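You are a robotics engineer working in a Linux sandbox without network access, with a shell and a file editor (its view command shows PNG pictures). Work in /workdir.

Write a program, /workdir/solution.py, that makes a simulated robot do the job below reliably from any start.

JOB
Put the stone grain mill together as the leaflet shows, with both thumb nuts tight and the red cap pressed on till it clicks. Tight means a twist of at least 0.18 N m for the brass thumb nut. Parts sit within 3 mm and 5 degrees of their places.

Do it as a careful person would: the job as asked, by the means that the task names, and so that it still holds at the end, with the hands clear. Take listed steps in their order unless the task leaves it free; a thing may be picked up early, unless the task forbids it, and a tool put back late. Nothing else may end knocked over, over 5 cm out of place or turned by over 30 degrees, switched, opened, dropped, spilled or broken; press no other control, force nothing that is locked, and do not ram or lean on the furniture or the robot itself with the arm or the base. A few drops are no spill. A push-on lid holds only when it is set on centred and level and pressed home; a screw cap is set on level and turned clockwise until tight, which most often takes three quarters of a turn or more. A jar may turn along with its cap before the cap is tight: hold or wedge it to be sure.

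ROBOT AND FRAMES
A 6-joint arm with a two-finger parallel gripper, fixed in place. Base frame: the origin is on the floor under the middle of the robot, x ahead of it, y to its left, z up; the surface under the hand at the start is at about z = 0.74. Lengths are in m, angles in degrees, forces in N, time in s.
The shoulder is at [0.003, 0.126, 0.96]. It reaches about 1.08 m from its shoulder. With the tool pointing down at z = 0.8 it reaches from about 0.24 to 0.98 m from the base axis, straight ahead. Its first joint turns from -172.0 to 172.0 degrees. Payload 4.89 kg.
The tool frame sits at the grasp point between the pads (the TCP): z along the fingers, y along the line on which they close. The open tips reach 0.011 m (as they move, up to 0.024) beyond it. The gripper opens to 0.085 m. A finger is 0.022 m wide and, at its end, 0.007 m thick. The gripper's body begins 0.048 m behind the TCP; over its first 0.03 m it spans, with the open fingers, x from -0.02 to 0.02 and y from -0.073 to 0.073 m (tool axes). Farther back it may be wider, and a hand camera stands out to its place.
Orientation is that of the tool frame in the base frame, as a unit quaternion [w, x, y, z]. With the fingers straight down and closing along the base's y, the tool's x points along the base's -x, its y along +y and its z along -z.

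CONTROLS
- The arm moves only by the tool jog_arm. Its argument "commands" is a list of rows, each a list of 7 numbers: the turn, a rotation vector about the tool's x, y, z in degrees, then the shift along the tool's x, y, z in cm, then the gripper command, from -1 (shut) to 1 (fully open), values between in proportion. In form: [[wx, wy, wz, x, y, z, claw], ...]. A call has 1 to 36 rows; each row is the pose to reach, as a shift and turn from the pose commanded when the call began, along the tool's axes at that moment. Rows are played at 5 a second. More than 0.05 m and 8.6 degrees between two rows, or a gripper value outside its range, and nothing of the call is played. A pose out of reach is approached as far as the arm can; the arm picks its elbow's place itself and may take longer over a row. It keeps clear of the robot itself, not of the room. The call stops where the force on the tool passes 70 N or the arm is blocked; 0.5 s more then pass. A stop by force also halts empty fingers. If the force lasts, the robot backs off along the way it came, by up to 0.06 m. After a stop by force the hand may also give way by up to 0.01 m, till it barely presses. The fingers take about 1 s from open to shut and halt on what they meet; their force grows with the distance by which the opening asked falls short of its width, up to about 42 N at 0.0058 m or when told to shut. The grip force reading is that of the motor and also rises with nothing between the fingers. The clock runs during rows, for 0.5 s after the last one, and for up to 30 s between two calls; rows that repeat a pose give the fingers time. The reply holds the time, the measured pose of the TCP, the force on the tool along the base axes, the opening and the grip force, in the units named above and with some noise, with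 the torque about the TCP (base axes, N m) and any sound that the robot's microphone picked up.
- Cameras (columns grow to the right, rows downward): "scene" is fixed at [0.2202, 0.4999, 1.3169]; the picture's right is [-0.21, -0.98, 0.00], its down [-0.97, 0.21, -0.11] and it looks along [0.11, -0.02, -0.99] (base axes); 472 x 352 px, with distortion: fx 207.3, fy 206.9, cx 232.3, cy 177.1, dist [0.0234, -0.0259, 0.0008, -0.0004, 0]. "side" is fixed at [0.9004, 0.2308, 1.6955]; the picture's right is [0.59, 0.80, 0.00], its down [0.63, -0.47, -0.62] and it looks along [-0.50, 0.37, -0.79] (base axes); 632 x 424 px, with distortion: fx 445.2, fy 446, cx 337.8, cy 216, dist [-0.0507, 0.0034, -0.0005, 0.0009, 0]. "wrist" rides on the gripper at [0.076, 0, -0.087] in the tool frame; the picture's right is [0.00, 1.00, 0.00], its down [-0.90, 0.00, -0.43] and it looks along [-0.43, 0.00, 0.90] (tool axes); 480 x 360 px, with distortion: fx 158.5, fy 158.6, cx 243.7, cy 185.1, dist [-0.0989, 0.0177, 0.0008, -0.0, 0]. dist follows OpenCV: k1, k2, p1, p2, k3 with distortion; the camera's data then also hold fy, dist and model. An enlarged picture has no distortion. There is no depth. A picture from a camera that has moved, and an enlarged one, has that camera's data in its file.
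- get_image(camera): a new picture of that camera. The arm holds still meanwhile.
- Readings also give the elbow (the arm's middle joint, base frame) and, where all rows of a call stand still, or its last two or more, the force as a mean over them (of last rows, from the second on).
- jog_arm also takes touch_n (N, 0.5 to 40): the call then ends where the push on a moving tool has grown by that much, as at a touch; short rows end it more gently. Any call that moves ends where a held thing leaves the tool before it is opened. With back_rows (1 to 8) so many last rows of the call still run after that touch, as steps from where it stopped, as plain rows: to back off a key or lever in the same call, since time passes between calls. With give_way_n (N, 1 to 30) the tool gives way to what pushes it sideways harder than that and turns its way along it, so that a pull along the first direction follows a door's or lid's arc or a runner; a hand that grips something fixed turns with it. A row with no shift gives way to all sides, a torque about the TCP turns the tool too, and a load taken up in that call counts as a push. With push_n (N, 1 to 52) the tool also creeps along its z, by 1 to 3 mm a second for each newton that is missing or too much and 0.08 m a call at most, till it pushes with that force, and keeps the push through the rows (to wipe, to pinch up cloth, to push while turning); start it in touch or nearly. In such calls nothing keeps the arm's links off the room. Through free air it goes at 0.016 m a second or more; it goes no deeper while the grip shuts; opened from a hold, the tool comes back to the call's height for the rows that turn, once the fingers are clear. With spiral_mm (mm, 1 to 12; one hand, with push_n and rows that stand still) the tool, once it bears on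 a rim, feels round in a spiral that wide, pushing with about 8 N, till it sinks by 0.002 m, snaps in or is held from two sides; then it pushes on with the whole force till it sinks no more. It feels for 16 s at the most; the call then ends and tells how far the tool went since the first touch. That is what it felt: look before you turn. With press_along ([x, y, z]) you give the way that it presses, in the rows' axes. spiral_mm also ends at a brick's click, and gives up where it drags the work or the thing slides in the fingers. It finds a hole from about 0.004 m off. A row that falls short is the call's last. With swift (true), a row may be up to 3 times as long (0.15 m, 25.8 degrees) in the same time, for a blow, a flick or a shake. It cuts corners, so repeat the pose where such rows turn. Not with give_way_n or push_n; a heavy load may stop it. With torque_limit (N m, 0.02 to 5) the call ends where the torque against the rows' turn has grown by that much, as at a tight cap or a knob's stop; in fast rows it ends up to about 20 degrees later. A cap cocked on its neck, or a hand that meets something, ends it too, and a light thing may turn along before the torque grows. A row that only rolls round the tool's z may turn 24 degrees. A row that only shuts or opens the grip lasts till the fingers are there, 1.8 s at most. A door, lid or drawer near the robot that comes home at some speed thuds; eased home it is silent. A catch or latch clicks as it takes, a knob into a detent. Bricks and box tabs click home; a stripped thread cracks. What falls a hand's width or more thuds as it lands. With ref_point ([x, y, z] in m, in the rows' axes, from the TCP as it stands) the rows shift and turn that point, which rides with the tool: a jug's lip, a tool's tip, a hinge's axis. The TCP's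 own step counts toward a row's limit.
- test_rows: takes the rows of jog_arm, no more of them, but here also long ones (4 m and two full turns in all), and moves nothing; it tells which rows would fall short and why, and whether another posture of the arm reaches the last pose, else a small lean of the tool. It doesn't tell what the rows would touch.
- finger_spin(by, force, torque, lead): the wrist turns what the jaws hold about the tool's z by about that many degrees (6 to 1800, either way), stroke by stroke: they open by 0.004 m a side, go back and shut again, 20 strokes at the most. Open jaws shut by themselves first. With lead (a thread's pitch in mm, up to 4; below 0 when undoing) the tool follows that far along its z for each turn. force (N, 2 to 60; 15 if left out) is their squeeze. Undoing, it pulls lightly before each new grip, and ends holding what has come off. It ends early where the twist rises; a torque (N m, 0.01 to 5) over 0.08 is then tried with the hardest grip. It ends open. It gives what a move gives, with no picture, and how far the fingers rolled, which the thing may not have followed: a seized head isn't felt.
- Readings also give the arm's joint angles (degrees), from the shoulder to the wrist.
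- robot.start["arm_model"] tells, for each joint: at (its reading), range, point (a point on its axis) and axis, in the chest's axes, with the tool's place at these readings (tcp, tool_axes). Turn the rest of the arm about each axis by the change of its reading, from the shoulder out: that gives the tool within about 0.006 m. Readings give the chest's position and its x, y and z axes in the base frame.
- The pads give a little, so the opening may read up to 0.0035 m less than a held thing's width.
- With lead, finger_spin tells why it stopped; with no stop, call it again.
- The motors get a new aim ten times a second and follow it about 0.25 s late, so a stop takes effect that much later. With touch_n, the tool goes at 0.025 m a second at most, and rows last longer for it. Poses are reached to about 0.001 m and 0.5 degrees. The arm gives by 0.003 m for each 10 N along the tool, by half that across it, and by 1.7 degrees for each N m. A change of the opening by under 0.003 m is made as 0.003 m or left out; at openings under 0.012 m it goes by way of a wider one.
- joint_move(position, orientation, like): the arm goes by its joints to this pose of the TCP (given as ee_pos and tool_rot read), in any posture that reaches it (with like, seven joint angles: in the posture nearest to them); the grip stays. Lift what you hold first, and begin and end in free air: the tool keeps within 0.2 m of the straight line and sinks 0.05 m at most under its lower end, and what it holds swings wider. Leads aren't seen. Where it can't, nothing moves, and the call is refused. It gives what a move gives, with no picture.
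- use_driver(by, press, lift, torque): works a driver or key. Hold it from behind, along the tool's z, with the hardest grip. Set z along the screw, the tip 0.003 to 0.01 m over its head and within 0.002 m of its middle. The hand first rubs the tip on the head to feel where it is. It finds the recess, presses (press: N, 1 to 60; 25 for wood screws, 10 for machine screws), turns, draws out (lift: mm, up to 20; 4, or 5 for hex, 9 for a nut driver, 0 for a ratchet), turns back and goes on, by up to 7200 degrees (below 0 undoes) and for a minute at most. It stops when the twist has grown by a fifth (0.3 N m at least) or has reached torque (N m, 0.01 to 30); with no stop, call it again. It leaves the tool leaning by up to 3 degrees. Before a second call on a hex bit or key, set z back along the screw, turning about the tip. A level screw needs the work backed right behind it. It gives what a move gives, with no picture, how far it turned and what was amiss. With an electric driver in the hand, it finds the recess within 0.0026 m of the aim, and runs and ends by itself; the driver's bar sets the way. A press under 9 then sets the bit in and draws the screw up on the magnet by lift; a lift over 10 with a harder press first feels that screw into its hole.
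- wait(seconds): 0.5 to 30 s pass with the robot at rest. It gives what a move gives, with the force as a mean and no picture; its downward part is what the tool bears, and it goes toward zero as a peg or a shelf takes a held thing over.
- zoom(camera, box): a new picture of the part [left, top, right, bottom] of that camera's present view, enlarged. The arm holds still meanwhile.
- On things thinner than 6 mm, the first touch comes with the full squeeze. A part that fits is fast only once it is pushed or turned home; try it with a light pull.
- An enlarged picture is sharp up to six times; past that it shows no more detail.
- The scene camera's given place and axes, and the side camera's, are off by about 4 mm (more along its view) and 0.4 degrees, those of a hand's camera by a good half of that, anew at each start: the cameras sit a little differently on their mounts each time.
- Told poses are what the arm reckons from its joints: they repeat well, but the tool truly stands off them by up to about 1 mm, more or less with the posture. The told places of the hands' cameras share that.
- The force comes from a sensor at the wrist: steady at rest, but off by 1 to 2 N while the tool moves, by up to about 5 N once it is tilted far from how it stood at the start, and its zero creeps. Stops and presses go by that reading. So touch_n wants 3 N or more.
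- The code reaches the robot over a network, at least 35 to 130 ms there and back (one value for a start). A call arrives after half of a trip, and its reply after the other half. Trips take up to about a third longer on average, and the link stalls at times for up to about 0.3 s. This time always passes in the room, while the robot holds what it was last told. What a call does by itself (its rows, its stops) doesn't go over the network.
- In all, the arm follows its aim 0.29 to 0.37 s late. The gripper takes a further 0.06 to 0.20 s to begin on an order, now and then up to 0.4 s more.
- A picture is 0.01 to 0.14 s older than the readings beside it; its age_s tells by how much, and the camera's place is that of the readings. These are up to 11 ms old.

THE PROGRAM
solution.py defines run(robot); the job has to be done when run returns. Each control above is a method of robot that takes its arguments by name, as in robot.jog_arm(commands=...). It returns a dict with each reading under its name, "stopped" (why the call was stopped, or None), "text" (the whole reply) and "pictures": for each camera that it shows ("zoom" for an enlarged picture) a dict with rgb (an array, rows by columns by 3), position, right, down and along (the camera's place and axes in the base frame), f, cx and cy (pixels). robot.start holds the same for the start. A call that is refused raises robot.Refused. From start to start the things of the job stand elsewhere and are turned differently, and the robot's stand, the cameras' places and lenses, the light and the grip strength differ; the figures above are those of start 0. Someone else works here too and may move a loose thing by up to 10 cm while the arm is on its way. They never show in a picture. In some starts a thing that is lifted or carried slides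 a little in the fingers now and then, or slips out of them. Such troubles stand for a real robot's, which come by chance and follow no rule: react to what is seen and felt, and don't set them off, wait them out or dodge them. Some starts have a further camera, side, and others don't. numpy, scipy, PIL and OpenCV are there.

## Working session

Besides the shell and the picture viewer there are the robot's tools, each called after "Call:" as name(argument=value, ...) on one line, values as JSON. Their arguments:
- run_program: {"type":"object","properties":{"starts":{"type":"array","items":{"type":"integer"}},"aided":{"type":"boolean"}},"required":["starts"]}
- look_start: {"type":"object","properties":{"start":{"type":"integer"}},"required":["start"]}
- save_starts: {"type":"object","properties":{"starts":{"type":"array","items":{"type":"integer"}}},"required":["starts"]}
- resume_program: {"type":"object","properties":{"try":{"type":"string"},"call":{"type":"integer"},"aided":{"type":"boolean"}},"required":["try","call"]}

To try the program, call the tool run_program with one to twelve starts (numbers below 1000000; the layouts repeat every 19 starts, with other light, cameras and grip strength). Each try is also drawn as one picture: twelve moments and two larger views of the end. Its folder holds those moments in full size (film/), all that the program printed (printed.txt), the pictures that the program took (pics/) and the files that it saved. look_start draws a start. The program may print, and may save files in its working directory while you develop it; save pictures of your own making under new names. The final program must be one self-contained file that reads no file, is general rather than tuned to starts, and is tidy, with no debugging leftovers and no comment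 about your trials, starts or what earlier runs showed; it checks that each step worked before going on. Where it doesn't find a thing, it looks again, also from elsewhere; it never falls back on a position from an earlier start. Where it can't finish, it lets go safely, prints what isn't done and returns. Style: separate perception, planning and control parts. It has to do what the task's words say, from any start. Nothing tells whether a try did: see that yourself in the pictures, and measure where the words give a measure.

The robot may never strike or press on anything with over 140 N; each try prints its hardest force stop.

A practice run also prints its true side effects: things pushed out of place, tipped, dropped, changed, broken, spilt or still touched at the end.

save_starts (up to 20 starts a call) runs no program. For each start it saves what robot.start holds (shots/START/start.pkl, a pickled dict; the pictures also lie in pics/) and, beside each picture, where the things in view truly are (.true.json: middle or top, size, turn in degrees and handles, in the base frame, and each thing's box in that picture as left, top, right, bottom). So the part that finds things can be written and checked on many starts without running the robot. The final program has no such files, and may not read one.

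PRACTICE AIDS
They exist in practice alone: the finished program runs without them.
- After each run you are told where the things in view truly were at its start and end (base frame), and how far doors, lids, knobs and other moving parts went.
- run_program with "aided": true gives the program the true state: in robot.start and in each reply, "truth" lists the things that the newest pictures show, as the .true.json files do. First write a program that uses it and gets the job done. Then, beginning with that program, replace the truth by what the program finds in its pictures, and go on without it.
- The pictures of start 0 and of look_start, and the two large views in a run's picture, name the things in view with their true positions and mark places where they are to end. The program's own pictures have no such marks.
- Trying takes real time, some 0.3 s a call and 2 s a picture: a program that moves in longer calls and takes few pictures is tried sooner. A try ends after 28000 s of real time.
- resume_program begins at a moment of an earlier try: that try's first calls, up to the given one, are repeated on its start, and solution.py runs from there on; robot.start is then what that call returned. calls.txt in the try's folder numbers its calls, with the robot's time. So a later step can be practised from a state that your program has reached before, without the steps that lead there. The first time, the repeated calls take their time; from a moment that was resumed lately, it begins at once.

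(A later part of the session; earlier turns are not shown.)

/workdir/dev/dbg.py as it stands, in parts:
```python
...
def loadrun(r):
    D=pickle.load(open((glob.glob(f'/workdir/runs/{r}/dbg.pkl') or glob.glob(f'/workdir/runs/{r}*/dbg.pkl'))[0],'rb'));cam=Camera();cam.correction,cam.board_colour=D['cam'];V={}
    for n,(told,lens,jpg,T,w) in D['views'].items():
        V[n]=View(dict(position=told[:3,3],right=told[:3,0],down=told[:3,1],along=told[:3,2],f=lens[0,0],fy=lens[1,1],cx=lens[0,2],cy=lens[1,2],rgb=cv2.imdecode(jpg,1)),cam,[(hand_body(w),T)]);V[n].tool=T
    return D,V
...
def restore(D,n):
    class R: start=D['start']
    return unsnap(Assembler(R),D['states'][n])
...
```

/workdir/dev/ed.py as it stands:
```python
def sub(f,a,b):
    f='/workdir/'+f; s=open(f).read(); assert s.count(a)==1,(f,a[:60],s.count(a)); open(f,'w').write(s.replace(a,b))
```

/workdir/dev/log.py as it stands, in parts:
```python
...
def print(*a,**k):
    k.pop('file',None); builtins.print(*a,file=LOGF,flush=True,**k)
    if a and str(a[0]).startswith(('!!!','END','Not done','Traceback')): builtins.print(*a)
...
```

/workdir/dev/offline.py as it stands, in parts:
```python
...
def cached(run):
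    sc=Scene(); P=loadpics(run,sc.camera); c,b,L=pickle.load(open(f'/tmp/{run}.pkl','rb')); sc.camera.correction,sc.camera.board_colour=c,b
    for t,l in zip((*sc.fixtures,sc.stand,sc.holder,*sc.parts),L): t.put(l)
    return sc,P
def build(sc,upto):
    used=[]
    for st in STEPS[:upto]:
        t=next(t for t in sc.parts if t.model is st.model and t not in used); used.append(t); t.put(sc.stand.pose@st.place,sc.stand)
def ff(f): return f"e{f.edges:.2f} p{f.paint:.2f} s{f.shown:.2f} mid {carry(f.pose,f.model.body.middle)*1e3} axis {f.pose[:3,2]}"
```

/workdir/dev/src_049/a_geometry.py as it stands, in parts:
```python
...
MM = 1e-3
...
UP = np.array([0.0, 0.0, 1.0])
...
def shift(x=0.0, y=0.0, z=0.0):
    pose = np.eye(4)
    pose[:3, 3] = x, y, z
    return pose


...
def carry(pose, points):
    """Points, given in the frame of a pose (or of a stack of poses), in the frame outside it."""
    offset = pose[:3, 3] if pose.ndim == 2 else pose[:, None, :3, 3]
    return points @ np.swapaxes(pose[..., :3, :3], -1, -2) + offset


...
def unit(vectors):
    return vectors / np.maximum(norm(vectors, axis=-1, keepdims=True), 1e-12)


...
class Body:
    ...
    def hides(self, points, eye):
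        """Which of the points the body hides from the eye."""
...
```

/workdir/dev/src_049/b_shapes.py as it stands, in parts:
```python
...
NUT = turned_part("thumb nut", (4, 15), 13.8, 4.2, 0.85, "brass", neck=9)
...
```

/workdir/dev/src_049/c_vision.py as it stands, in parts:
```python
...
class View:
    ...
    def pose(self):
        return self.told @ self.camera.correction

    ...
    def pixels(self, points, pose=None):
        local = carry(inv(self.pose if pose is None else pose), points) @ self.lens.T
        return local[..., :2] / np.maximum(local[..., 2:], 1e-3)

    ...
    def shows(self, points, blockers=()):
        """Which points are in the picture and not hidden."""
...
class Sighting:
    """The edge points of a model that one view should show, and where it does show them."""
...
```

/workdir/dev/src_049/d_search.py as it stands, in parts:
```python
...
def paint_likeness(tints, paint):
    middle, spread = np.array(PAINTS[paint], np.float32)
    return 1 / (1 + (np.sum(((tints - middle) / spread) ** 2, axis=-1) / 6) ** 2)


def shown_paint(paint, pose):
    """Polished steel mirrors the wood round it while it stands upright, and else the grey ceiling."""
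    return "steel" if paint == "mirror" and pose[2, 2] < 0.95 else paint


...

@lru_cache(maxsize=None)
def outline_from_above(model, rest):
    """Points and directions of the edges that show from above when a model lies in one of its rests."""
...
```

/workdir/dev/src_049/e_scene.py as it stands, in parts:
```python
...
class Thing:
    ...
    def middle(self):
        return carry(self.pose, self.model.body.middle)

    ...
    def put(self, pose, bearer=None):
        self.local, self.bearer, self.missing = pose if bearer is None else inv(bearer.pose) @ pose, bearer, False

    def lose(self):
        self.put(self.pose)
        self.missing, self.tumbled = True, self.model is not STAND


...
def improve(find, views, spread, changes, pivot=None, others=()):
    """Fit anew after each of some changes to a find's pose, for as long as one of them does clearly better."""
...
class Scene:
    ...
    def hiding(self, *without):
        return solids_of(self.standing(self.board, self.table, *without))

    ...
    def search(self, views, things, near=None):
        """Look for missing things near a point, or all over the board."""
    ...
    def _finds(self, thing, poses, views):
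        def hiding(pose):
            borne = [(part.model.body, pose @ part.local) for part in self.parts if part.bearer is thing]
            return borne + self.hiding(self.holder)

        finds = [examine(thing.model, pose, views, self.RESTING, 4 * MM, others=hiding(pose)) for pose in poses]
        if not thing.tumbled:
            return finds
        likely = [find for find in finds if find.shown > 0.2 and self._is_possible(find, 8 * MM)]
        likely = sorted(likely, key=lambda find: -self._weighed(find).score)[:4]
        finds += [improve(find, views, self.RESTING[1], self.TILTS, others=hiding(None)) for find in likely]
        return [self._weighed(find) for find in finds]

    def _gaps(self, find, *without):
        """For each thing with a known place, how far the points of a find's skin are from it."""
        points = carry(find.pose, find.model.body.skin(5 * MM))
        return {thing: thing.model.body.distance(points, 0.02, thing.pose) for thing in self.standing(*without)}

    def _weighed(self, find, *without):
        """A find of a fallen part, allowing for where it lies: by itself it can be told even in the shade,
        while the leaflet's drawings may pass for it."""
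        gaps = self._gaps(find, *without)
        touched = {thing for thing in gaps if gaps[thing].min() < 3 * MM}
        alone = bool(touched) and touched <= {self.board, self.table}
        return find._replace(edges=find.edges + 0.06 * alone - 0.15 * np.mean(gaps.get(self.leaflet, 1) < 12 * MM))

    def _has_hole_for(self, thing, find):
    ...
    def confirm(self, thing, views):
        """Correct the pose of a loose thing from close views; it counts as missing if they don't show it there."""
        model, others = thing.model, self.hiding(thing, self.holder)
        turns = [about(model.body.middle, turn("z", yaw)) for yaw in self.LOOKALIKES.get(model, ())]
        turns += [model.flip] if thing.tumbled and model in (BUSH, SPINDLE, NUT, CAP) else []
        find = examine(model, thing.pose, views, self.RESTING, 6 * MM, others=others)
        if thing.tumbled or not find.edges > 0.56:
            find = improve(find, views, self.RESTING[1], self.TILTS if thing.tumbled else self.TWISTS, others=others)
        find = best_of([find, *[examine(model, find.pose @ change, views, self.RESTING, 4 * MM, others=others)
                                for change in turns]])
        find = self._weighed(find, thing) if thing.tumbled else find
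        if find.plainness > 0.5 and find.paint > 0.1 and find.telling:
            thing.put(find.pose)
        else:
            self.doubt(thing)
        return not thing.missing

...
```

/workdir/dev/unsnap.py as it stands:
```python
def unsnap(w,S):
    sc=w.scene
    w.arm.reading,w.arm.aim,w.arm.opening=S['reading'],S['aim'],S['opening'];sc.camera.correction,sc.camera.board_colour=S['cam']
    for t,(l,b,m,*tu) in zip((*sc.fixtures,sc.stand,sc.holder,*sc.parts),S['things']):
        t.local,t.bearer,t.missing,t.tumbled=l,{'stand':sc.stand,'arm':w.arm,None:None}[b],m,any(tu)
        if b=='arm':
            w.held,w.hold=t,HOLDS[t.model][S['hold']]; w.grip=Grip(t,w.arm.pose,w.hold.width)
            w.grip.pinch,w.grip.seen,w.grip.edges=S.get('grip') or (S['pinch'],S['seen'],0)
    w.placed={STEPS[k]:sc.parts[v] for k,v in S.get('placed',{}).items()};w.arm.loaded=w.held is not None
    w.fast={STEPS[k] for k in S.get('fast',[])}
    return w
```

```bash
cd /workdir && cat > /tmp/p1.py <<'EOF'
exec(open('/workdir/dev/ed.py').read())
sub('src/d_search.py','''@lru_cache(maxsize=None)
def outline_from_above(model, rest):''','''def standing_out(model, pose, views, others=()):
    """From -1 to 1: how much better the views show the model's paints just inside its outline than just outside."""
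    paints, gains = {shown_paint(paint, pose) for paint, _ in model.dabs}, [np.zeros(1)]

    def likeness(view, points):
        tints = view.tints(view.pixels(carry(pose, points)))
        return np.max([paint_likeness(tints, paint) for paint in paints], axis=0)

    for view in views:
        seen, eye = Sighting(view, model, pose, others), carry(inv(pose), view.eye)
        for side in (MM, -MM) if len(seen) >= 12 else ():
            aside = side * unit(np.cross(seen.points - eye, seen.tangents))
            outline = ~model.body.hides(2 * (seen.points + 0.8 * aside) - eye, eye)
            if outline.any():
                points, aside = seen.points[outline], aside[outline]
                gains.append(likeness(view, points - 1.5 * aside) - likeness(view, points + 2.5 * aside))
    return np.concatenate(gains).mean()


@lru_cache(maxsize=None)
def outline_from_above(model, rest):''')
sub('src/e_scene.py','''        likely = sorted(likely, key=lambda find: -self._weighed(find).score)[:4]
        finds += [improve(find, views, self.RESTING[1], self.TILTS, others=hiding(None)) for find in likely]
        return [self._weighed(find) for find in finds]
''','''        likely = sorted(likely, key=lambda find: -self._weighed(find, views).score)[:4]
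        finds += [improve(find, views, self.RESTING[1], self.TILTS, others=hiding(None)) for find in likely]
        return [self._weighed(find, views) for find in finds if find.edges > 0.3]
''')
sub('src/e_scene.py','''    def _weighed(self, find, *without):
        """A find of a fallen part, allowing for where it lies: by itself it can be told even in the shade,
        while the leaflet's drawings may pass for it."""
        gaps = self._gaps(find, *without)
        touched = {thing for thing in gaps if gaps[thing].min() < 3 * MM}
        alone = bool(touched) and touched <= {self.board, self.table}
        return find._replace(edges=find.edges + 0.06 * alone - 0.15 * np.mean(gaps.get(self.leaflet, 1) < 12 * MM))
''','''    def _weighed(self, find, views, *without):
        """A find of a fallen part, allowing for how it lies. By itself and on a ground of another colour it can be
        told even in the shade; it can't be sunk into that ground; and the leaflet's drawings may pass for it."""
        gaps, ground = self._gaps(find, *without), {self.board, self.table}
        touched = {thing for thing in gaps if gaps[thing].min() < 3 * MM}
        alone = bool(touched) and touched <= ground
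        contrast = standing_out(find.model, find.pose, views, self.hiding(self.holder, *without))
        sunk = max(0.5 - min(gaps[thing].min() for thing in ground) / MM, 0)
        drawn = np.mean(gaps.get(self.leaflet, 1) < 12 * MM)
        return find._replace(edges=find.edges + 0.06 * alone + 0.2 * (contrast - 0.3) - 0.015 * sunk - 0.15 * drawn)
''')
sub('src/e_scene.py','''find = self._weighed(find, thing) if thing.tumbled else find''','''find = self._weighed(find, views, thing) if thing.tumbled else find''')
EOF
python3 /tmp/p1.py && dev/build.sh && cat dev/bench.py | head -40; cat dev/lib.py; cat src/b_shapes.py | sed -n 1,212p
```

```text
2495 solution.py
exec(open('/workdir/dev/dbg.py').read().split("if __name__")[0])
def cases():
    C=pickle.load(open('/workdir/dev/cases.pkl','rb'));seen=set();last=None
    for c in C:
        if c['name'] in('stand','holder') or not c['truth']: continue
        if last!=c['run']:
            try: D,V=loadrun(c['run'])
            except Exception as e: print('skip',c['run'],e);continue
            last=c['run']
        if c['n'] not in D['states']: continue
        try: A=restore(D,c['n'])
        except Exception as e: print('skip',c['run'],repr(e));continue
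        S=A.scene;th=[t for t in S.missing if t.model.name==c['name']]
        if not th or not th[0].tumbled or th[0].local is None: continue
        th=th[0]
        T=[t for t in c['truth'] if t[0][2]>.7 and not any(o.model is th.model and norm(o.middle-t[0])<.012 for o in S.standing())]
        if len(T)!=1: continue
        key=(c['run'][-3:],c['name'],tuple(np.round(T[0][0],2)))
        if key in seen: continue
        seen.add(key)
        ns=[n for n in sorted(V) if n>c['n']][:3]
        yield c,A,th,np.array(T[0][0]),T[0][1],[V[n] for n in ns],ns
if __name__=='__main__':
    out=[]
    for c,A,th,P,tilt,vs,ns in cases():
        print(c['run'],c['n'],c['name'],((P-A.scene.ground*UP)*1e3).round(),tilt,'moved %.0f'%(norm((th.middle-P)[:2])*1e3),ns,flush=True)
        out.append((c,P,tilt,ns))
    pickle.dump(out,open('/workdir/dev/bench.pkl','wb'))
import pickle,sys,glob,time
sys.path.insert(0,'/workdir/dev');from sheet import *
for f in sorted(glob.glob('/workdir/src/*.py')): exec(compile(open(f).read(),f,'exec'))
np.set_printoptions(precision=2,suppress=True,linewidth=200)
def overlay(view,items,k=2,crop=None):
    im=cv2.resize(view.rgb.astype('u1'),None,fx=k,fy=k,interpolation=cv2.INTER_CUBIC);A=[]
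    for model,pose in items:
        s=Sighting(view,model,pose)
        if not len(s): continue
        px=s.expected(pose)[0];A.append(px)
        for p in px: cv2.circle(im,(int((p[0]+.5)*k*16-8),int((p[1]+.5)*k*16-8)),12,(0,255,255),-1,cv2.LINE_AA,4)
    if crop and A:
        A=np.vstack(A);lo=np.maximum((A.min(0)-crop)*k,0).astype(int);hi=((A.max(0)+crop)*k).astype(int);im=im[lo[1]:hi[1],lo[0]:hi[0]]
    return im
def fmt(P):
    return f"{P[:3,3]*1e3} yaw {heading(P):.2f} tilt {angle_between(P[:3,2],UP):.2f}"
# ======================================================================================
# Shapes, in mm: the hand, the workplace, and the mill's parts as they stand when fitted
# ======================================================================================

OPEN = 85 * MM
PAD_HALF_WIDTH = 11 * MM
CAMERA_IN_HAND = np.array([76, 0, -87]) * MM
LENS = shift(*CAMERA_IN_HAND) @ turn("y", -25.5)


def tip_reach(width):
    """How far the fingertips reach beyond the TCP at an opening; they swing on links."""
    return np.sqrt((57.5 * MM) ** 2 - (width / 2 - 5.7 * MM) ** 2) - 33 * MM


@lru_cache(maxsize=60)
def _hand(width):
    gap, tip = width / 2, tip_reach(width * MM) / MM
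    solids = []
    for side in (1, -1):
        joint, knuckle = (0, side * (gap + 25.5), tip - 51), (0, side * (55 + width / 7.5), -66)
        solids += [Block((-11, 11), (side * gap, side * (gap + 7.5)), (tip - 37.5, tip)),
                   Block((-8, 8), (side * gap, side * (gap + 14)), (tip - 37.5, tip - 7)),
                   strut((0, side * (gap + 8), tip - 33), joint, 17, 13),
                   strut((0, side * (gap + 7.5), tip - 40), (0, side * 13, -80), 39, 12),
                   strut(joint, knuckle, 27, 14), strut(knuckle, (0, side * 30, -84), 27, 16)]
    return Body(solids + [Block((-20, 20), (-40, 40), (-100, -55)), Round((-100, -78), (38, 26)),
                          Round((-200, -100), 40), Block((-46, -20), (-15, 15), (-125, -80)),
                          strut((37, 0, -122), (72, 0, -104), 14, 12), Block((-13, 13), (-13, 13), (-26, -1), LENS)])


def hand_body(width):
    """The gripper and its camera in the tool frame, at an opening."""
    return _hand(int(np.clip(round(width / MM), 0, 85)))


def circle(radius, z, x=0.0, y=0.0, arc=(0, 360), at=SAME):
    """Points and tangents along a round edge."""
    count = int(np.clip((arc[1] - arc[0]) * DEGREE * radius / 1.5, 20, 90))
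    angles = np.linspace(*arc, count, endpoint=False) * DEGREE
    cos, sin, zero = np.cos(angles), np.sin(angles), np.zeros(count)
    points = carry(at, np.c_[x + radius * cos, y + radius * sin, z + zero] * MM)
    return points, np.c_[-sin, cos, zero] @ at[:3, :3].T


def line(first, last, at=SAME):
    """Points and tangents along a straight edge."""
    first, last = carry(at, np.array([first, last]) * MM)
    count = int(np.clip(norm(last - first) / (1.5 * MM), 6, 30))
    shares = (np.arange(count)[:, None] + 1) / (count + 1)
    return first + shares * (last - first), np.tile(unit(last - first), (count, 1))


def rectangle(x, y, z, corner=0.0, at=SAME):
    """The four straight edges of a rectangle, short of its rounded corners."""
    return ([line((x[0] + corner, side, z), (x[1] - corner, side, z), at) for side in y] +
            [line((side, y[0] + corner, z), (side, y[1] - corner, z), at) for side in x])


def square(half, z):
    return rectangle((-half, half), (-half, half), z)


def lying(height, roll=90):
    """The rest of a part that is rolled over, its origin that high above the ground."""
    return shift(z=height * MM) @ turn("x", roll)


class Model:
    """A shape: its solids, the edges that show in pictures, and the round solids whose flanks show.

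    It looks the same after a turn by `period` degrees about its z (0: after any turn) and, if it is `reversible`,
    upside down. `rests` are the poses in which it may stand or lie; the edges of its `underside` show only from below.
    """

    def __init__(self, name, solids, edges, flanks=(), period=360, rests=(SAME,), underside=(), reversible=False):
        self.name, self.body, self.edges, self.underside = name, Body(solids), edges, underside
        self.flanks, self.period, self.rests = [solids[index] for index in flanks], period, rests
        self.height, self.reversible = self.body.high[2], reversible
        self.flip = about(self.body.middle, turn("x", 180))

    @cached_property
    def dabs(self):
        """(paint, points) pairs that cover the painted solids."""
        return [(solid.paint, solid.skin(self.body.radius / 9)) for solid in self.body.solids if solid.paint]

    def edges_from(self, eye):
        """All edge points and tangents as they lie for an eye at the given place."""
        edges = [*self.edges, *(self.underside if eye[2] < 0 else ())]
        for solid in self.flanks:
            x, y, z = carry(solid.back, eye)
            cosine = (solid.outer[0] + solid.flare * (z - solid.z[0])) / (np.hypot(x, y) + 1e-9)
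            for side in (-1, 1) if abs(cosine) < 0.7 else ():
                angle = np.arctan2(y, x) + side * np.arccos(cosine)
                ends = np.c_[solid.outer * np.cos(angle), solid.outer * np.sin(angle), solid.z]
                edges.append(line(*ends / MM, solid.at))
        return np.vstack([edge[0] for edge in edges]), np.vstack([edge[1] for edge in edges])

    def turned(self, pose, step=10):
        """All poses in which the shape lies just as in the given one."""
        return [pose @ way_up @ turn("z", angle) for way_up in ((SAME, self.flip) if self.reversible else (SAME,))
                for angle in range(0, 360, self.period or step)]


def turned_part(name, z, outer, inner, bevel, paint, neck=0):
    """A tube with bevelled ends, which may stand on a narrower neck; a long neck may touch the ground as it lies."""
    foot, top = z
    solids = [Round((foot, top - bevel), outer, inner, paint=paint),
              Round((top - bevel, top), (outer, outer - bevel), (inner, inner + bevel), paint=paint)]
    edges = [circle(outer - bevel, top), circle(outer, top - bevel), circle(inner + bevel, top),
             circle(inner, top - bevel), circle(outer, foot + bevel)]
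    underside, rests = [circle(outer - bevel, foot), circle(inner + bevel, 0)], [SAME, lying(outer)]
    if neck:
        solids.append(Round((0, foot), neck, inner, paint=paint))
        edges.append(circle(neck, bevel))
        underside += [circle(neck - bevel, 0), circle(neck, foot)]
        rests.append(lying(top, 180))
    if 2 * foot > top:
        rests.append(lying(neck - bevel / 2, np.arctan2(foot, outer - neck) / DEGREE))
    return Model(name, solids, edges, range(0, len(solids), 2), 0, rests, underside, reversible=not neck)


TABLE_HEIGHT = 0.74
POSTS = (68, -68)
PLATE, SHOULDER, POST_TOP = 61, 121, 198
KNOB_AXIS = shift(z=18.5 * MM) @ turn("x", 90)
CRANK_KNOB = shift(89 * MM)
SHEET = turn("x", 60)

BOARD = Model("board", [Block((-419, 419), (-169, 169), (-12, -2), paint="board")],
              rectangle((-419, 419), (-169, 169), 0), period=180)
LEAFLET = Model("leaflet",
                [Block((-210, 210), (0, 297), (-4, 0), SHEET, "paper"), Block((-210, 210), (0, 195), (-4, 0))],
                rectangle((-210, 210), (0, 297), 0, at=SHEET))
# The table top, and the space beside and behind the board that is left to other things.
TABLE = Model("table", [Block((-900, 900), (-200, 460), (-60, -13)), Block((-900, 900), (450, 500), (0, 900)),
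                        Block((-900, -500), (-200, 460), (-11, 110)), Block((520, 900), (-200, 460), (-11, 70)),
                        Block((-900, -280), (240, 460), (-11, 110))], [])
CORRIDOR = Model("way of the flour catcher", [Block((-65, 65), (-200, -70), (0, 100))], [])
HOLDER = Model("holder", [Block((-27, 163), (-28, 28), (0, 20), paint="beech")],
               [*rectangle((-27, 163), (-28, 28), 20, 3), circle(7.8, 20), circle(12, 20, 56.2)])
STAND = Model(
    "stand",
    [*[Round(z, radius, at=shift(x * MM)) for x in POSTS
       for z, radius in (((PLATE, SHOULDER), 8.9), ((SHOULDER, POST_TOP - 1), 4))],
     Block((-85, 85), (-70, 70), (46, PLATE), paint="beech"), Block((-85, 85), (-70, 70), (0, 6.4)),
     Block((-83, -35.1), (-68.2, 68.2), (0, 46)), Block((35.1, 83), (-68.2, 68.2), (0, 46)),
     Block((-36, 36), (19, 68.2), (0, 46)), Round((PLATE, PLATE + 3.5), 53.9, 50.3),
     Block((-10, 10), (30.5, 36), (PLATE, PLATE + 4)), Block((-10, 10), (-36, -30.5), (PLATE, PLATE + 4))],
    [*rectangle((-85, 85), (-70, 70), PLATE, 6), circle(10.3, PLATE), circle(53.9, PLATE), circle(50.3, PLATE),
     circle(3.9, PLATE, 22, -31.55), circle(3.9, PLATE, -22, -31.55),
     *[circle(radius, z, x) for x in POSTS for radius, z in ((8.9, SHOULDER), (3, POST_TOP))],
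     *[line((x, -68.2, 6.4), (x, -68.2, 46)) for x in (35.1, -35.1)],
     *[line((-35, -70, z), (35, -70, z)) for z in (6.4, 46)]],
    flanks=range(4))
DRAWER = Model(
    "flour catcher",
    [Round((53.6, 62), 9.2, at=KNOB_AXIS, paint="brass"), Round((43, 53.6), 5, at=KNOB_AXIS),
     Block((-33.7, 33.7), (-43.2, 43.2), (0, 3), paint="beech"),
     *[Block((side * 30.3, side * 33.7), (-43.2, 43.2), (0, 36)) for side in (1, -1)],
     *[Block((-33.7, 33.7), (side * 39.8, side * 43.2), (0, 36)) for side in (1, -1)]],
    [*rectangle((-33.7, 33.7), (-43.2, 43.2), 36, 3), *rectangle((-30.3, 30.3), (-39.8, 39.8), 36, 1),
     *rectangle((-33.7, 33.7), (-43.2, 43.2), 0, 3), circle(9.2, 53.6, at=KNOB_AXIS), circle(9.2, 61.4, at=KNOB_AXIS)],
    flanks=(0, 1))
BUSH = turned_part("bronze bush", (14, 26), 14, 7.2, 1, "bronze", neck=9.9)
BED = Model(
    "bed stone",
    [Round((0, 20), 29.8, 14.6, paint="stone"), *[Round((0, 20), 5.8, at=turn("z", angle) @ shift(30 * MM))
                                                  for side in (0, 180) for angle in range(side - 48, side + 49, 12)]],
    [circle(14.6, 20), *[edge for z in (0, 20) for side in (1, -1) for edge in
                         (circle(35.8, z, arc=(side * 90 + 36, side * 90 + 144)),
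                          line((-19, side * 29.8, z), (19, side * 29.8, z)))]],
    period=180)
SPINDLE = Model(
    "spindle",
    [Round((159, 167), 3.5), Round((0, 26), 7), Block((-4.9, 4.9), (-4.9, 4.9), (26, 159), paint="mirror")],
    [circle(2.7, 168), circle(3.5, 167.2), *square(4, 159), *square(4.9, 158), *square(4.9, 27.6),
     circle(6, 27), circle(7, 26), circle(7, 1),
     *[line((x, y, z), (x, y, z + 64)) for x in (4.85, -4.85) for y in (4.85, -4.85) for z in (29, 93)]],
    flanks=(0, 1), period=90, rests=(SAME, lying(7, 91), lying(7, 70), lying(5.5, 50), lying(62, 110)))
RING = turned_part("white ring", (0, 9), 12.5, 7.5, 0.85, "white")
RUNNER = Model("runner stone", [Round((0, 18), 35.8, 5.2, paint="stone"), Round((18, 32.3), 14.4, 5.2, paint="steel")],
               [circle(35.8, 18), circle(35.8, 0), circle(14.4, 32.3), *square(5.15, 32.3),
                circle(3.8, 18, 19.4), circle(3.8, 18, -19.4)], flanks=(0, 1), period=180)
CASING = Model("casing", [Round((0, 58), 49, 40.5, paint="beech")],
               [circle(48.9, 56.4), circle(40.3, 56.6), circle(48.9, 1.5)],
               flanks=(0,), period=0, rests=(SAME, lying(49)), underside=[circle(40.3, 1.4)], reversible=True)
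HOPPER = Model("hopper",
               [Round((35, 52.3), 49, 48, paint="copper"), Round((9, 35), (22, 49), (21, 48), paint="copper"),
                Round((6, 8.5), 48.9, 21), Round((0, 6), 40, 38)],
               [circle(49.05, 51.8), circle(48.3, 36.3), circle(49.05, 31.6), circle(49.1, 9), circle(20.7, 7)],
               flanks=(0,), period=0, rests=(SAME, lying(49)))
SLEEVE = turned_part("sleeve", (0, 50), 8.9, 4.4, 0.8, "black")
BRIDGE = Model("bridge bar", [Block((-83, 83), (-14, 14), (0, 12), paint="walnut")],
               [*rectangle((-83, 83), (-14, 14), 11.5, 4), *rectangle((-83, 83), (-14, 14), 0.5, 4),
                *[circle(4.75, 11.6, x) for x in POSTS], circle(8.5, 11.6)], period=180)
NUT = turned_part("thumb nut", (4, 15), 13.8, 4.2, 0.85, "brass", neck=9)
CRANK = Model(
    "crank",
    [Round((0, 28), 11.4, 5.2, paint="black"), Round((27, 34), (7, 12.6), at=CRANK_KNOB),
     Round((34, 62), 12.6, at=CRANK_KNOB, paint="beech"), Round((62, 69.5), (12.6, 7), at=CRANK_KNOB, paint="beech"),
     Block((9, 99.4), (-7.85, 7.85), (21.2, 26.9), paint="black")],
    [circle(11.4, 0), circle(11.4, 27.8, arc=(40, 320)), *square(5.2, 27.8), *square(5.2, 0),
     circle(7, 69.4, 89), circle(12.6, 62, 89),
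     *[line((13, y, z), (97, y, z)) for y in (7.85, -7.85) for z in (21.2, 26.9)],
     *[line((99.4, -6, z), (99.4, 6, z)) for z in (21.2, 26.9)]],
    flanks=range(4), rests=(SAME, lying(11.1, 87.4), lying(11.1, -87.4)))
CAP = Model("red cap", [Round((0, 13), 12, paint="red"), Round((13, 15.1), (12, 10), paint="red")],
            [circle(12, 13), circle(10, 15.1), circle(12, 0.8)], flanks=(0,), period=0,
            rests=(SAME, lying(12), lying(15, 180)), underside=[circle(11.2, 0), circle(3.8, 0)])
```

```bash
cd /workdir && ls /tmp/*.pkl; ls dev/t20*.py; tail -n 30 dev/t208.py dev/t207.py dev/t206.py; cat runs/050_start1022/printed.txt; ls runs/050_start1022/pics | grep zoom | sed 's/_zoom.*//' | uniq | tail -n 110 | tr '\n' ' '
```

```text
/tmp/050_start1019.pkl
/tmp/050_start1022.pkl
/tmp/bench_a_0.pkl
/tmp/bench_a_1.pkl
/tmp/bench_b_0.pkl
/tmp/bench_b_1.pkl
/tmp/feat_0.pkl
/tmp/feat_1.pkl
/tmp/feat_9.pkl
/tmp/h0.pkl
/tmp/h1.pkl
dev/t201.py
dev/t202.py
dev/t203.py
dev/t204.py
dev/t205.py
dev/t206.py
dev/t207.py
dev/t208.py
==> dev/t208.py <==
exec(open('/workdir/dev/bench.py').read().split("\nif __name__")[0])
B=pickle.load(open('/workdir/dev/bench.pkl','rb'));R=dict(pickle.load(open('/tmp/bench_a_0.pkl','rb'))+pickle.load(open('/tmp/bench_a_1.pkl','rb')))
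sc=lambda r:np.nan_to_num(r[1])+.3*r[2]
ims=[]
for i in (13,41,84,86,87,20,15,26):
    c,P,tilt,ns=B[i];D,V=loadrun(c['run']);A=restore(D,c['n']);S=A.scene
    th=[t for t in S.missing if t.model.name==c['name']][0]
    g=max([r for r in R[i] if r[5]<.008],key=sc,default=None);b=max([r for r in R[i] if r[5]>.02 and r[4] and r[3]>.2],key=sc,default=None)
    ims.append(overlay(V[ns[1]],[(th.model,r[0]) for r in (g,b) if r]))
    for nm,r in (('true',g),('false',b)):
        if r:
            pts=carry(r[0],th.model.body.skin(5*MM))
            print(i,nm,[(t.model.name,round(G.min()*1e3,1),round(np.mean(G<0),2),round(np.mean(G<-.002),2),round(np.mean(G<.012),2)) for t in S.standing() for G in [t.model.body.distance(pts,.02,t.pose)] if G.min()<.012])
sheet(ims,'/workdir/m1.png',cols=3,size=(660,495))

==> dev/t207.py <==
for yaw in range(0,360,20):
    p=turn('z',yaw)@BUSH.rests[3]; m=carry(p,BUSH.body.middle); p=shift(P[0]-m[0],P[1]-m[1],S.ground)@p
    F.append(examine(BUSH,p,vs,S.RESTING,4*MM,others=S.hiding(S.holder)))
f=best_of(F);print(fmt(f.pose),f[2:],f.sure,S._is_possible(f))
for n in (96,98,100,102,104,106,118,120):
    v=V[n];T=[]
    for paint,pts in BUSH.dabs:
        pts=carry(f.pose,pts);sh=pts[v.shows(pts,[(BUSH.body,f.pose),*S.hiding(S.holder)])]
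        if len(sh):T.append(v.tints(v.pixels(sh)))
    if T: T=np.vstack(T);print(n,len(T),np.percentile(T,[20,50,80],axis=0).T.round(2).tolist(),paint_likeness(T,'bronze').mean())
last=th.middle*[1,1,0]+S.ground*UP
mos=Mosaic(vs,last[:2]-.22,last[:2]+.22,S.ground)
for r in range(4):
    print(r,[ (carry(p,BUSH.body.middle)[:2]*1e3).round().tolist() for p in mos.likely_poses(BUSH,r,8)])
def crops(vs,poses,P,k=4,h=45):
    rows=[]
    for model,pose in poses:
        ims=[]
        for v in vs:
            p=v.pixels(P[None])[0].astype(int)
            c=cv2.copyMakeBorder(v.rgb.astype('u1'),h,h,h,h,0)[p[1]:p[1]+2*h,p[0]:p[0]+2*h]; c=cv2.resize(c,None,fx=k,fy=k,interpolation=cv2.INTER_CUBIC)
            s=Sighting(v,model,pose,S.hiding(S.holder))
            if len(s):
                for q in (v.pixels(carry(pose,s.points))-p+h+.5)*k-.5: cv2.circle(c,tuple(q.round().astype(int)),1,(0,255,0),-1)
            ims.append(c)
        rows.append(np.hstack(ims))
    cv2.imwrite('m1.png',np.vstack(rows)[...,::-1])
F.sort(key=lambda f:-f.score)
for g in F[:6]: print(fmt(g.pose),carry(g.pose,BUSH.body.middle),g[2:])
crops([V[n] for n in (96,98,100,102,104)],[(BUSH,g.pose) for g in F[:2]],P)

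==> dev/t206.py <==
exec(open('/workdir/dev/dbg.py').read().split("if __name__")[0])
D,V=loadrun('046_start218')
A=restore(D,93);S=A.scene
th=[t for t in S.parts if t.model is BUSH][0]
print(fmt(th.pose),th.middle,th.tumbled)
ns=[n for n in V if 93<n<128];print(ns)
P=np.array([.343,.59,.765])
ims=[]
for n in ns:
    v=V[n];p=v.pixels(P[None])[0].astype(int);print(n,p,v.rgb.shape,v.eye)
    im=np.array(overlay(v,[]))
    if 0<=p[0]<v.rgb.shape[1] and 0<=p[1]<v.rgb.shape[0]:
        c=cv2.copyMakeBorder(v.rgb.astype('u1'),60,60,60,60,0)[p[1]:p[1]+120,p[0]:p[0]+120]; ims.append(cv2.resize(c,(360,360),interpolation=cv2.INTER_CUBIC))
cv2.imwrite('m1.png',np.vstack([np.hstack((ims+[ims[0]*0]*12)[i:i+4]) for i in (0,4,8)])[...,::-1])
Trying again: the fingers missed the bronze bush.
Trying again: the part has slipped out of the fingers.
Trying again: the part has slipped out of the fingers.
Trying again: the part has slipped out of the fingers.
Trying again: the thumb nut isn't where it was.
Trying again: no way is found to move the thumb nut.
Trying again: the thumb nut isn't where it was.
Trying again: no way is found to move the thumb nut.
Trying again: no way is found to move the thumb nut.
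Trying again: the thumb nut isn't where it was.
Trying again: the thumb nut isn't where it was.
Trying again: the thumb nut isn't where it was.
Trying again: the thumb nut isn't where it was.
Trying again: the thumb nut isn't where it was.
Trying again: the thumb nut isn't where it was.
Not done: thumb nut, crank, red cap; no way is found to move the thumb nut.
Trying again: no way is found to move the thumb nut.
638 640 642 644 646 650 652 653 656 658 664 667 670 671 680 682 683 691 693 694 702 704 705 716 718 719 727 729 730 740 742 743 746 748 749 752 754 758 760 762 766 768 770 774 776 778 780 782 784 786 788 790 792 795 797 801 803 805 807 809 811 815 817 819 822 824 826 830 832 834 838 840 844 846 848 852 854 859 861 863 865 867 869 871 873 875 877 879 881 886 888 890 893 895 899 901 903 905 907 912 914 916 920 922 926 928 930 932 935 937 
```

```bash
cd /workdir && cat > dev/t209.py <<'EOF'
exec(open('/workdir/dev/offline.py').read())
sc,P=cached('050_start1022'); build(sc,12)
nut=[t for t in sc.parts if t.model is NUT and t.bearer is None][0]
T=np.array([.726,.431,.766])
for ns in ((746,748,749),(758,760,762),(766,768,770)):
    vs=[P.view(n) for n in ns]
    print(ns,[v.pixels(T[None])[0].round() for v in vs],[v.eye.round(2) for v in vs])
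ns=sorted(P); print([(n,(P[n][1][:3,3]*1e3).round().tolist()) for n in ns if 725<n<775])
EOF
python3 dev/t209.py
```

```text
(746, 748, 749) [array([-1218.,   -55.]), array([-1045.,  -114.]), array([-161.,   82.])] [array([0.34, 0.56, 1.1 ]), array([0.29, 0.56, 1.1 ]), array([0.29, 0.56, 1.1 ])]
(758, 760, 762) [array([230., 182.]), array([231., 180.]), array([239., 182.])] [array([0.8 , 0.4 , 1.17]), array([0.63, 0.37, 1.17]), array([0.72, 0.57, 1.17])]
(766, 768, 770) [array([540., 807.]), array([-464.,  582.]), array([909., 361.])] [array([0.84, 0.59, 1.03]), array([0.75, 0.58, 1.03]), array([0.71, 0.67, 1.03])]
[(727, [523.0, 583.0, 1004.0]), (729, [467.0, 583.0, 1004.0]), (730, [467.0, 583.0, 1004.0]), (740, [427.0, 621.0, 1007.0]), (742, [465.0, 582.0, 1007.0]), (743, [465.0, 582.0, 1007.0]), (746, [385.0, 579.0, 993.0]), (748, [330.0, 578.0, 993.0]), (749, [330.0, 578.0, 993.0]), (752, [716.0, 526.0, 841.0]), (754, [718.0, 472.0, 843.0]), (758, [740.0, 393.0, 1073.0]), (760, [697.0, 377.0, 1077.0]), (762, [688.0, 568.0, 1060.0]), (766, [782.0, 607.0, 926.0]), (768, [768.0, 554.0, 915.0]), (770, [723.0, 687.0, 911.0]), (774, [775.0, 505.0, 1057.0])]
```

```bash
cd /workdir && cat > dev/t209.py <<'EOF'
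exec(open('/workdir/dev/offline.py').read())
sc,P=cached('050_start1022'); build(sc,12)
nut=[t for t in sc.parts if t.model is NUT and t.bearer is None][0]
T=np.array([.726,.431,.766])
ns=[n for n in sorted(P) if n>700]
print([(n,P.view(n).pixels(T[None])[0].round().tolist(),round(P.view(n).eye[2],2)) for n in ns if P.view(n).shows(T[None])[0]])
EOF
python3 dev/t209.py
```

```text
[(752, [246.0, 199.0], np.float64(0.95)), (754, [238.0, 195.0], np.float64(0.95)), (758, [230.0, 182.0], np.float64(1.17)), (760, [231.0, 180.0], np.float64(1.17)), (762, [239.0, 182.0], np.float64(1.17)), (774, [106.0, 299.0], np.float64(1.17)), (776, [80.0, 268.0], np.float64(1.17)), (778, [374.0, 262.0], np.float64(1.17)), (784, [51.0, 153.0], np.float64(1.15)), (786, [236.0, 152.0], np.float64(1.15)), (788, [325.0, 41.0], np.float64(1.2)), (819, [463.0, 160.0], np.float64(1.17)), (848, [455.0, 201.0], np.float64(1.17)), (859, [212.0, 292.0], np.float64(1.17)), (861, [123.0, 226.0], np.float64(1.17)), (863, [327.0, 249.0], np.float64(1.17)), (869, [52.0, 153.0], np.float64(1.15)), (871, [236.0, 152.0], np.float64(1.15)), (873, [324.0, 42.0], np.float64(1.2))]
```

```bash
cd /workdir && cat > dev/t209.py <<'EOF'
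exec(open('/workdir/dev/offline.py').read())
sc,P=cached('050_start1022'); build(sc,12)
nut=[t for t in sc.parts if t.model is NUT and t.bearer is None][0]
T=np.array([.726,.431,.766])
ns=[n for n in sorted(P) if 560<n<700]
print([(n,P.view(n).pixels(T[None])[0].round().tolist(),round(float(P.view(n).eye[2]),2)) for n in ns if P.view(n).shows(T[None])[0]])
def show(tag):
    print(tag,'MISSING' if nut.missing else ('d %.1f mm'%(norm(nut.middle-T)*1e3),nut.middle.round(3),nut.pose[:3,2].round(2)))
for ns,near in (((758,760,762),T),((774,776,778),T),((780,782,784,786,788,790,792),None),((859,861,863),T),((865,867,869,871,873,875,877),None)):
    nut.put(shift(*T+[.03,.03,.1])); nut.lose(); sc.doubts.clear()
    t0=time.time(); sc.search([P.view(n) for n in ns],[nut],None if near is None else near*[1,1,0]+sc.ground*UP); show(str(ns)+' %.0fs'%(time.time()-t0))
    if not nut.missing:
        _w=sc._weighed
        def w(f,*a):
            g=_w(f,*a); print('   confirm',ff(f),'-> %.2f'%g.edges); return g
        sc._weighed=w
        print('  ',sc.confirm(nut,[P.view(752),P.view(754)])); show('   confirmed'); del sc._weighed
EOF
python3 dev/t209.py
```

```text
[(581, [201.0, 281.0], 0.92), (610, [324.0, 196.0], 0.92), (612, [332.0, 199.0], 0.92), (618, [257.0, 190.0], 0.92), (621, [367.0, 212.0], 0.87), (627, [239.0, 163.0], 1.17), (629, [244.0, 192.0], 1.17), (632, [223.0, 176.0], 1.17), (638, [52.0, 154.0], 1.15), (640, [237.0, 153.0], 1.15), (642, [325.0, 42.0], 1.2)]
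(758, 760, 762) 18s ('d 0.5 mm', array([0.73, 0.43, 0.77]), array([0.22, 0.98, 0.  ]))
   confirm e0.49 p0.71 s0.92 mid [725.23 430.78 766.16] axis [0.21 0.98 0.  ] -> 0.56
   True
   confirmed ('d 0.8 mm', array([0.72, 0.43, 0.77]), array([0.21, 0.98, 0.  ]))
(774, 776, 778) 15s ('d 0.8 mm', array([0.73, 0.43, 0.77]), array([0.16, 0.99, 0.03]))
   confirm e0.50 p0.70 s0.92 mid [725.24 430.84 766.37] axis [0.21 0.98 0.  ] -> 0.56
   True
   confirmed ('d 0.9 mm', array([0.72, 0.43, 0.77]), array([0.21, 0.98, 0.  ]))
(780, 782, 784, 786, 788, 790, 792) 29s ('d 0.6 mm', array([0.73, 0.43, 0.77]), array([0.21, 0.98, 0.03]))
   confirm e0.51 p0.71 s0.92 mid [725.24 430.8  766.12] axis [0.21 0.98 0.  ] -> 0.57
   True
   confirmed ('d 0.8 mm', array([0.72, 0.43, 0.77]), array([0.21, 0.98, 0.  ]))
(859, 861, 863) 16s ('d 0.4 mm', array([0.73, 0.43, 0.77]), array([0.17, 0.98, 0.03]))
   confirm e0.51 p0.70 s0.92 mid [725.24 430.8  766.18] axis [0.21 0.98 0.  ] -> 0.57
   True
   confirmed ('d 0.8 mm', array([0.72, 0.43, 0.77]), array([0.21, 0.98, 0.  ]))
(865, 867, 869, 871, 873, 875, 877) 28s ('d 0.5 mm', array([0.73, 0.43, 0.77]), array([0.2 , 0.98, 0.02]))
   confirm e0.50 p0.70 s0.92 mid [725.24 430.81 766.28] axis [0.21 0.98 0.  ] -> 0.57
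   True
   confirmed ('d 0.8 mm', array([0.72, 0.43, 0.77]), array([0.21, 0.98, 0.  ]))
```

```bash
cd /workdir && cat dev/dbg.py; ls runs | awk -F_ '{print $1}' | uniq | tr '\n' ' '; ls runs/04*/dbg.pkl | wc -l; grep -n "pick\|held" runs/046_start218/log.txt | head -20
```

```text
exec(open('/workdir/dev/lib.py').read())
MODELS={m.name:m for m in list(globals().values()) if isinstance(m,Model)}
def loadrun(r):
    D=pickle.load(open((glob.glob(f'/workdir/runs/{r}/dbg.pkl') or glob.glob(f'/workdir/runs/{r}*/dbg.pkl'))[0],'rb'));cam=Camera();cam.correction,cam.board_colour=D['cam'];V={}
    for n,(told,lens,jpg,T,w) in D['views'].items():
        V[n]=View(dict(position=told[:3,3],right=told[:3,0],down=told[:3,1],along=told[:3,2],f=lens[0,0],fy=lens[1,1],cx=lens[0,2],cy=lens[1,2],rgb=cv2.imdecode(jpg,1)),cam,[(hand_body(w),T)]);V[n].tool=T
    return D,V
exec(open('/workdir/dev/unsnap.py').read())
def restore(D,n):
    class R: start=D['start']
    return unsnap(Assembler(R),D['states'][n])
def lean_of(tool): return np.degrees(np.arcsin(np.clip(tool[2,0],-1,1)))
if __name__=='__main__' and len(sys.argv)>2 and 'dbg' in sys.argv[0]:
    D,V=loadrun(sys.argv[1]);ns=[n for a in sys.argv[2:] for n in (range(int(a.split('-')[0]),int(a.split('-')[-1])+1)) if n in V]
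    ims=[overlay(V[n],list({name:(MODELS[name],P) for _,name,P,P0,vs in D['ov'] if n in vs}.values())) for n in ns]
    c=3 if len(ns)<=9 else 4
    sheet(ims,'/workdir/m1.png',cols=min(c,len(ns)),size=(1800//c,1350//c),labels=ns)
002 003 004 005 006 007 008 009 010 011 012 013 014 015 016 017 018 019 020 021 022 023 024 025 026 027 028 029 030 031 032 033 034 035 036 037 038 039 040 041 042 043 044 045 046 047 048 049 050 49
14:pick ['bronze bush'] #78 t=215
19:    #91 jog_ar [8] stopped in row 4: the held thing left the tool; the commanded pose is now the measured one at[106.18  -1.5   43.13] F=[0.  0.  0.7] T=[-0.1  -0.06  0.03] w=0.0 
55:pick ['bronze bush'] #230 t=808
```

```bash
cd /workdir && cat > dev/t210.py <<'EOF'
exec(open('/workdir/dev/dbg.py').read().split("if __name__")[0])
import re,os
cv2.setNumThreads(1)
k=int(sys.argv[1])
for j,d in enumerate(sorted(glob.glob('/workdir/runs/0[34]*/dbg.pkl'))):
    if j%2!=k: continue
    run=d.split('/')[-2]; L=open(d.replace('dbg.pkl','log.txt')).read().split('\n')
    try: D,V=loadrun(run)
    except Exception as e: continue
    for i,l in enumerate(L):
        m=re.match(r"pick \['(.*?)'\] #(\d+)",l)
        if not m or int(m[2]) not in D['states']: continue
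        n=int(m[2])
        try: S=restore(D,n).scene
        except Exception as e: break
        ov=[o for o in D['ov'] if o[0]>n and o[1]==m[1]]
        if not ov: continue
        th=min([t for t in S.loose if t.model.name==m[1] and t.local is not None],key=lambda t:norm(t.pose[:3,3]-ov[0][3][:3,3]),default=None)
        if th is None or not th.tumbled: continue
        rest='\n'.join(L[i+1:i+25]); a,b=rest.find('  held'),rest.find('SETBACK'); ok=a>=0 and (b<0 or a<b)
        why='' if ok else rest[b:b+50].split('\n')[0]
        _w=S._weighed; R=[]
        def w(f,vs,*a):
            g=_w(f,vs,*a); R.append((f,g,standing_out(f.model,f.pose,vs,S.hiding(S.holder,*a)),[t.model.name for t,G in S._gaps(f,*a).items() if G.min()<3*MM])); return g
        S._weighed=w
        r=S.confirm(th,[V[x] for x in ov[0][4]]); f,g,c,t=R[0]
        print(run,n,m[1],'HELD' if ok else why,'| now',r,f"e{f.edges:.2f}->{g.edges:.2f} p{f.paint:.2f} c{c:.2f}",t,flush=True)
EOF
(python3 dev/t210.py 0 > /tmp/c0.txt 2>&1 & python3 dev/t210.py 1 > /tmp/c1.txt 2>&1; wait); cat /tmp/c0.txt /tmp/c1.txt | wc -l;  cat /tmp/c0.txt /tmp/c1.txt | grep -v "HELD | now True" | cut -c1-200
```

```text
235
031_start117 603 thumb nut SETBACK the thumb nut isn't where it was #609 | now False e0.35->0.31 p0.34 c0.11 ['casing', 'hopper']
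031_start123 725 thumb nut SETBACK the fingers missed the thumb nut #740 | now True e0.80->0.80 p0.45 c0.26 ['stand', 'bridge bar']
031_start123 890 thumb nut SETBACK there is no room to take the thumb nut #89 | now True e0.79->0.84 p0.55 c0.58 ['stand', 'bridge bar']
031_start123 1020 thumb nut SETBACK the part has slipped out of the fingers #1 | now True e0.78->0.82 p0.55 c0.53 ['stand', 'bridge bar']
031_start125 466 bridge bar SETBACK things aren't where they were #474 | now True e0.73->0.76 p0.58 c0.44 ['board', 'sleeve']
034_start131 552 sleeve SETBACK the sleeve isn't where it was #557 | now False e0.20->0.18 p0.51 c0.20 []
034_start131 583 sleeve SETBACK there is no room to take the sleeve #588 | now True e0.48->0.57 p0.64 c0.75 ['holder', 'crank']
034_start131 635 sleeve SETBACK the sleeve isn't where it was #640 | now False e0.21->0.21 p0.58 c0.27 ['holder', 'crank']
034_start133 290 spindle SETBACK the spindle isn't where it was #294 | now False e0.37->0.32 p0.46 c0.03 ['stand']
034_start133 361 spindle SETBACK the fingers missed the spindle #374 | now False e0.51->0.17 p0.58 c-0.21 ['table', 'leaflet']
038_start150 622 thumb nut SETBACK the part has slipped out of the fingers #6 | now True e0.67->0.82 p0.79 c0.78 ['board']
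040_start183 744 crank SETBACK the crank isn't where it was #749 | now False e0.42->0.11 p0.59 c0.01 ['board', 'table', 'leaflet']
040_start183 757 crank SETBACK the crank isn't where it was #763 | now False e0.47->0.06 p0.61 c-0.01 ['table', 'leaflet']
040_start183 771 crank SETBACK the crank isn't where it was #777 | now False e0.41->0.03 p0.63 c0.00 ['table', 'leaflet']
040_start183 804 crank SETBACK the crank isn't where it was #809 | now False e0.23->0.16 p0.60 c-0.04 ['holder']
040_start183 831 crank SETBACK the crank isn't where it was #835 | now True e0.54->0.50 p0.60 c0.10 ['holder']
043_start201 203 spindle SETBACK the spindle isn't where it was #207 | now False e0.40->0.36 p0.49 c0.12 ['stand']
043_start211 168 bronze bush SETBACK the bronze bush isn't where it was #173 | now False e0.30->0.24 p0.69 c0.02 ['stand']
043_start211 201 bronze bush SETBACK the bronze bush isn't where it was #205 | now False e0.25->0.23 p0.69 c0.21 ['stand']
046_start217 109 spindle SETBACK the spindle isn't where it was #114 | now False e0.30->0.23 p0.60 c-0.05 ['stand']
048_start222 277 spindle SETBACK there is no room to take the spindle #281 | now False e0.44->0.22 p0.22 c0.19 ['table', 'crank']
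048_start222 282 spindle SETBACK there is no room to take the spindle #287 | now True e0.69->0.71 p0.56 c0.47 ['table', 'crank']
048_start222 307 spindle SETBACK there is no room to take the spindle #311 | now True e0.57->0.46 p0.58 c0.56 ['board', 'table']
048_start222 343 spindle SETBACK there is no room to take the spindle #348 | now True e0.58->0.59 p0.78 c0.43 ['board']
048_start230 64 flour catcher SETBACK the part has slipped out of the fingers #7 | now True e0.70->0.81 p0.45 c0.56 ['board']
048_start230 178 bronze bush HELD | now False e0.58->0.49 p0.49 c-0.15 ['stand']
031_start114 285 white ring SETBACK things aren't where they were #295 | now True e0.67->0.76 p0.59 c0.77 []
031_start116 758 thumb nut SETBACK the thumb nut isn't where it was #763 | now False e0.19->0.11 p0.03 c-0.12 ['hopper']
031_start116 798 thumb nut SETBACK the thumb nut isn't where it was #803 | now False e0.22->0.13 p0.03 c-0.15 ['hopper']
031_start118 150 bed stone SETBACK the bed stone isn't where it was #155 | now False e0.40->0.43 p0.35 c0.15 ['board']
031_start120 178 bronze bush SETBACK the bronze bush isn't where it was #185 | now False e0.45->0.43 p0.46 c0.23 ['stand']
031_start120 193 bronze bush SETBACK the bronze bush isn't where it was #199 | now False e0.43->0.39 p0.48 c0.10 ['stand']
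031_start120 206 bronze bush SETBACK the bronze bush isn't where it was #211 | now False e0.41->0.37 p0.46 c0.13 ['stand']
031_start120 218 bronze bush SETBACK the bronze bush isn't where it was #224 | now False e0.44->0.39 p0.47 c0.07 ['stand']
031_start120 257 bronze bush SETBACK the bronze bush isn't where it was #261 | now False e0.48->0.46 p0.53 c0.22 ['stand']
031_start124 160 bronze bush SETBACK there is no room to take the bronze bush # | now True e0.71->0.70 p0.73 c0.27 ['stand']
031_start124 182 bronze bush HELD | now False e0.57->0.44 p0.37 c-0.36 ['stand']
035_start149 642 thumb nut SETBACK there is no room to take the thumb nut #64 | now True e0.63->0.76 p0.65 c0.65 ['board']
043_start208 466 thumb nut SETBACK there is no room to take the thumb nut #47 | now True e0.64->0.78 p0.65 c0.69 ['board']
046_start214 138 spindle SETBACK the fingers missed the spindle #151 | now False e0.43->0.32 p0.72 c0.12 ['board', 'table', 'stand']
046_start214 180 spindle SETBACK the spindle isn't where it was #184 | now False e0.12->0.06 p0.40 c0.01 ['stand']
046_start218 230 bronze bush SETBACK the bronze bush isn't where it was #235 | now False e0.45->0.46 p0.66 c0.34 ['stand']
048_start227 241 spindle SETBACK the spindle isn't seen in the fingers #255 | now False e0.46->0.38 p0.60 c0.39 ['table']
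048_start227 342 white ring SETBACK things aren't where they were #353 | now True e0.70->0.83 p0.66 c0.67 ['board']
048_start227 742 bridge bar SETBACK the part has slipped out of the fingers #7 | now True e0.73->0.85 p0.56 c0.61 ['board']
```

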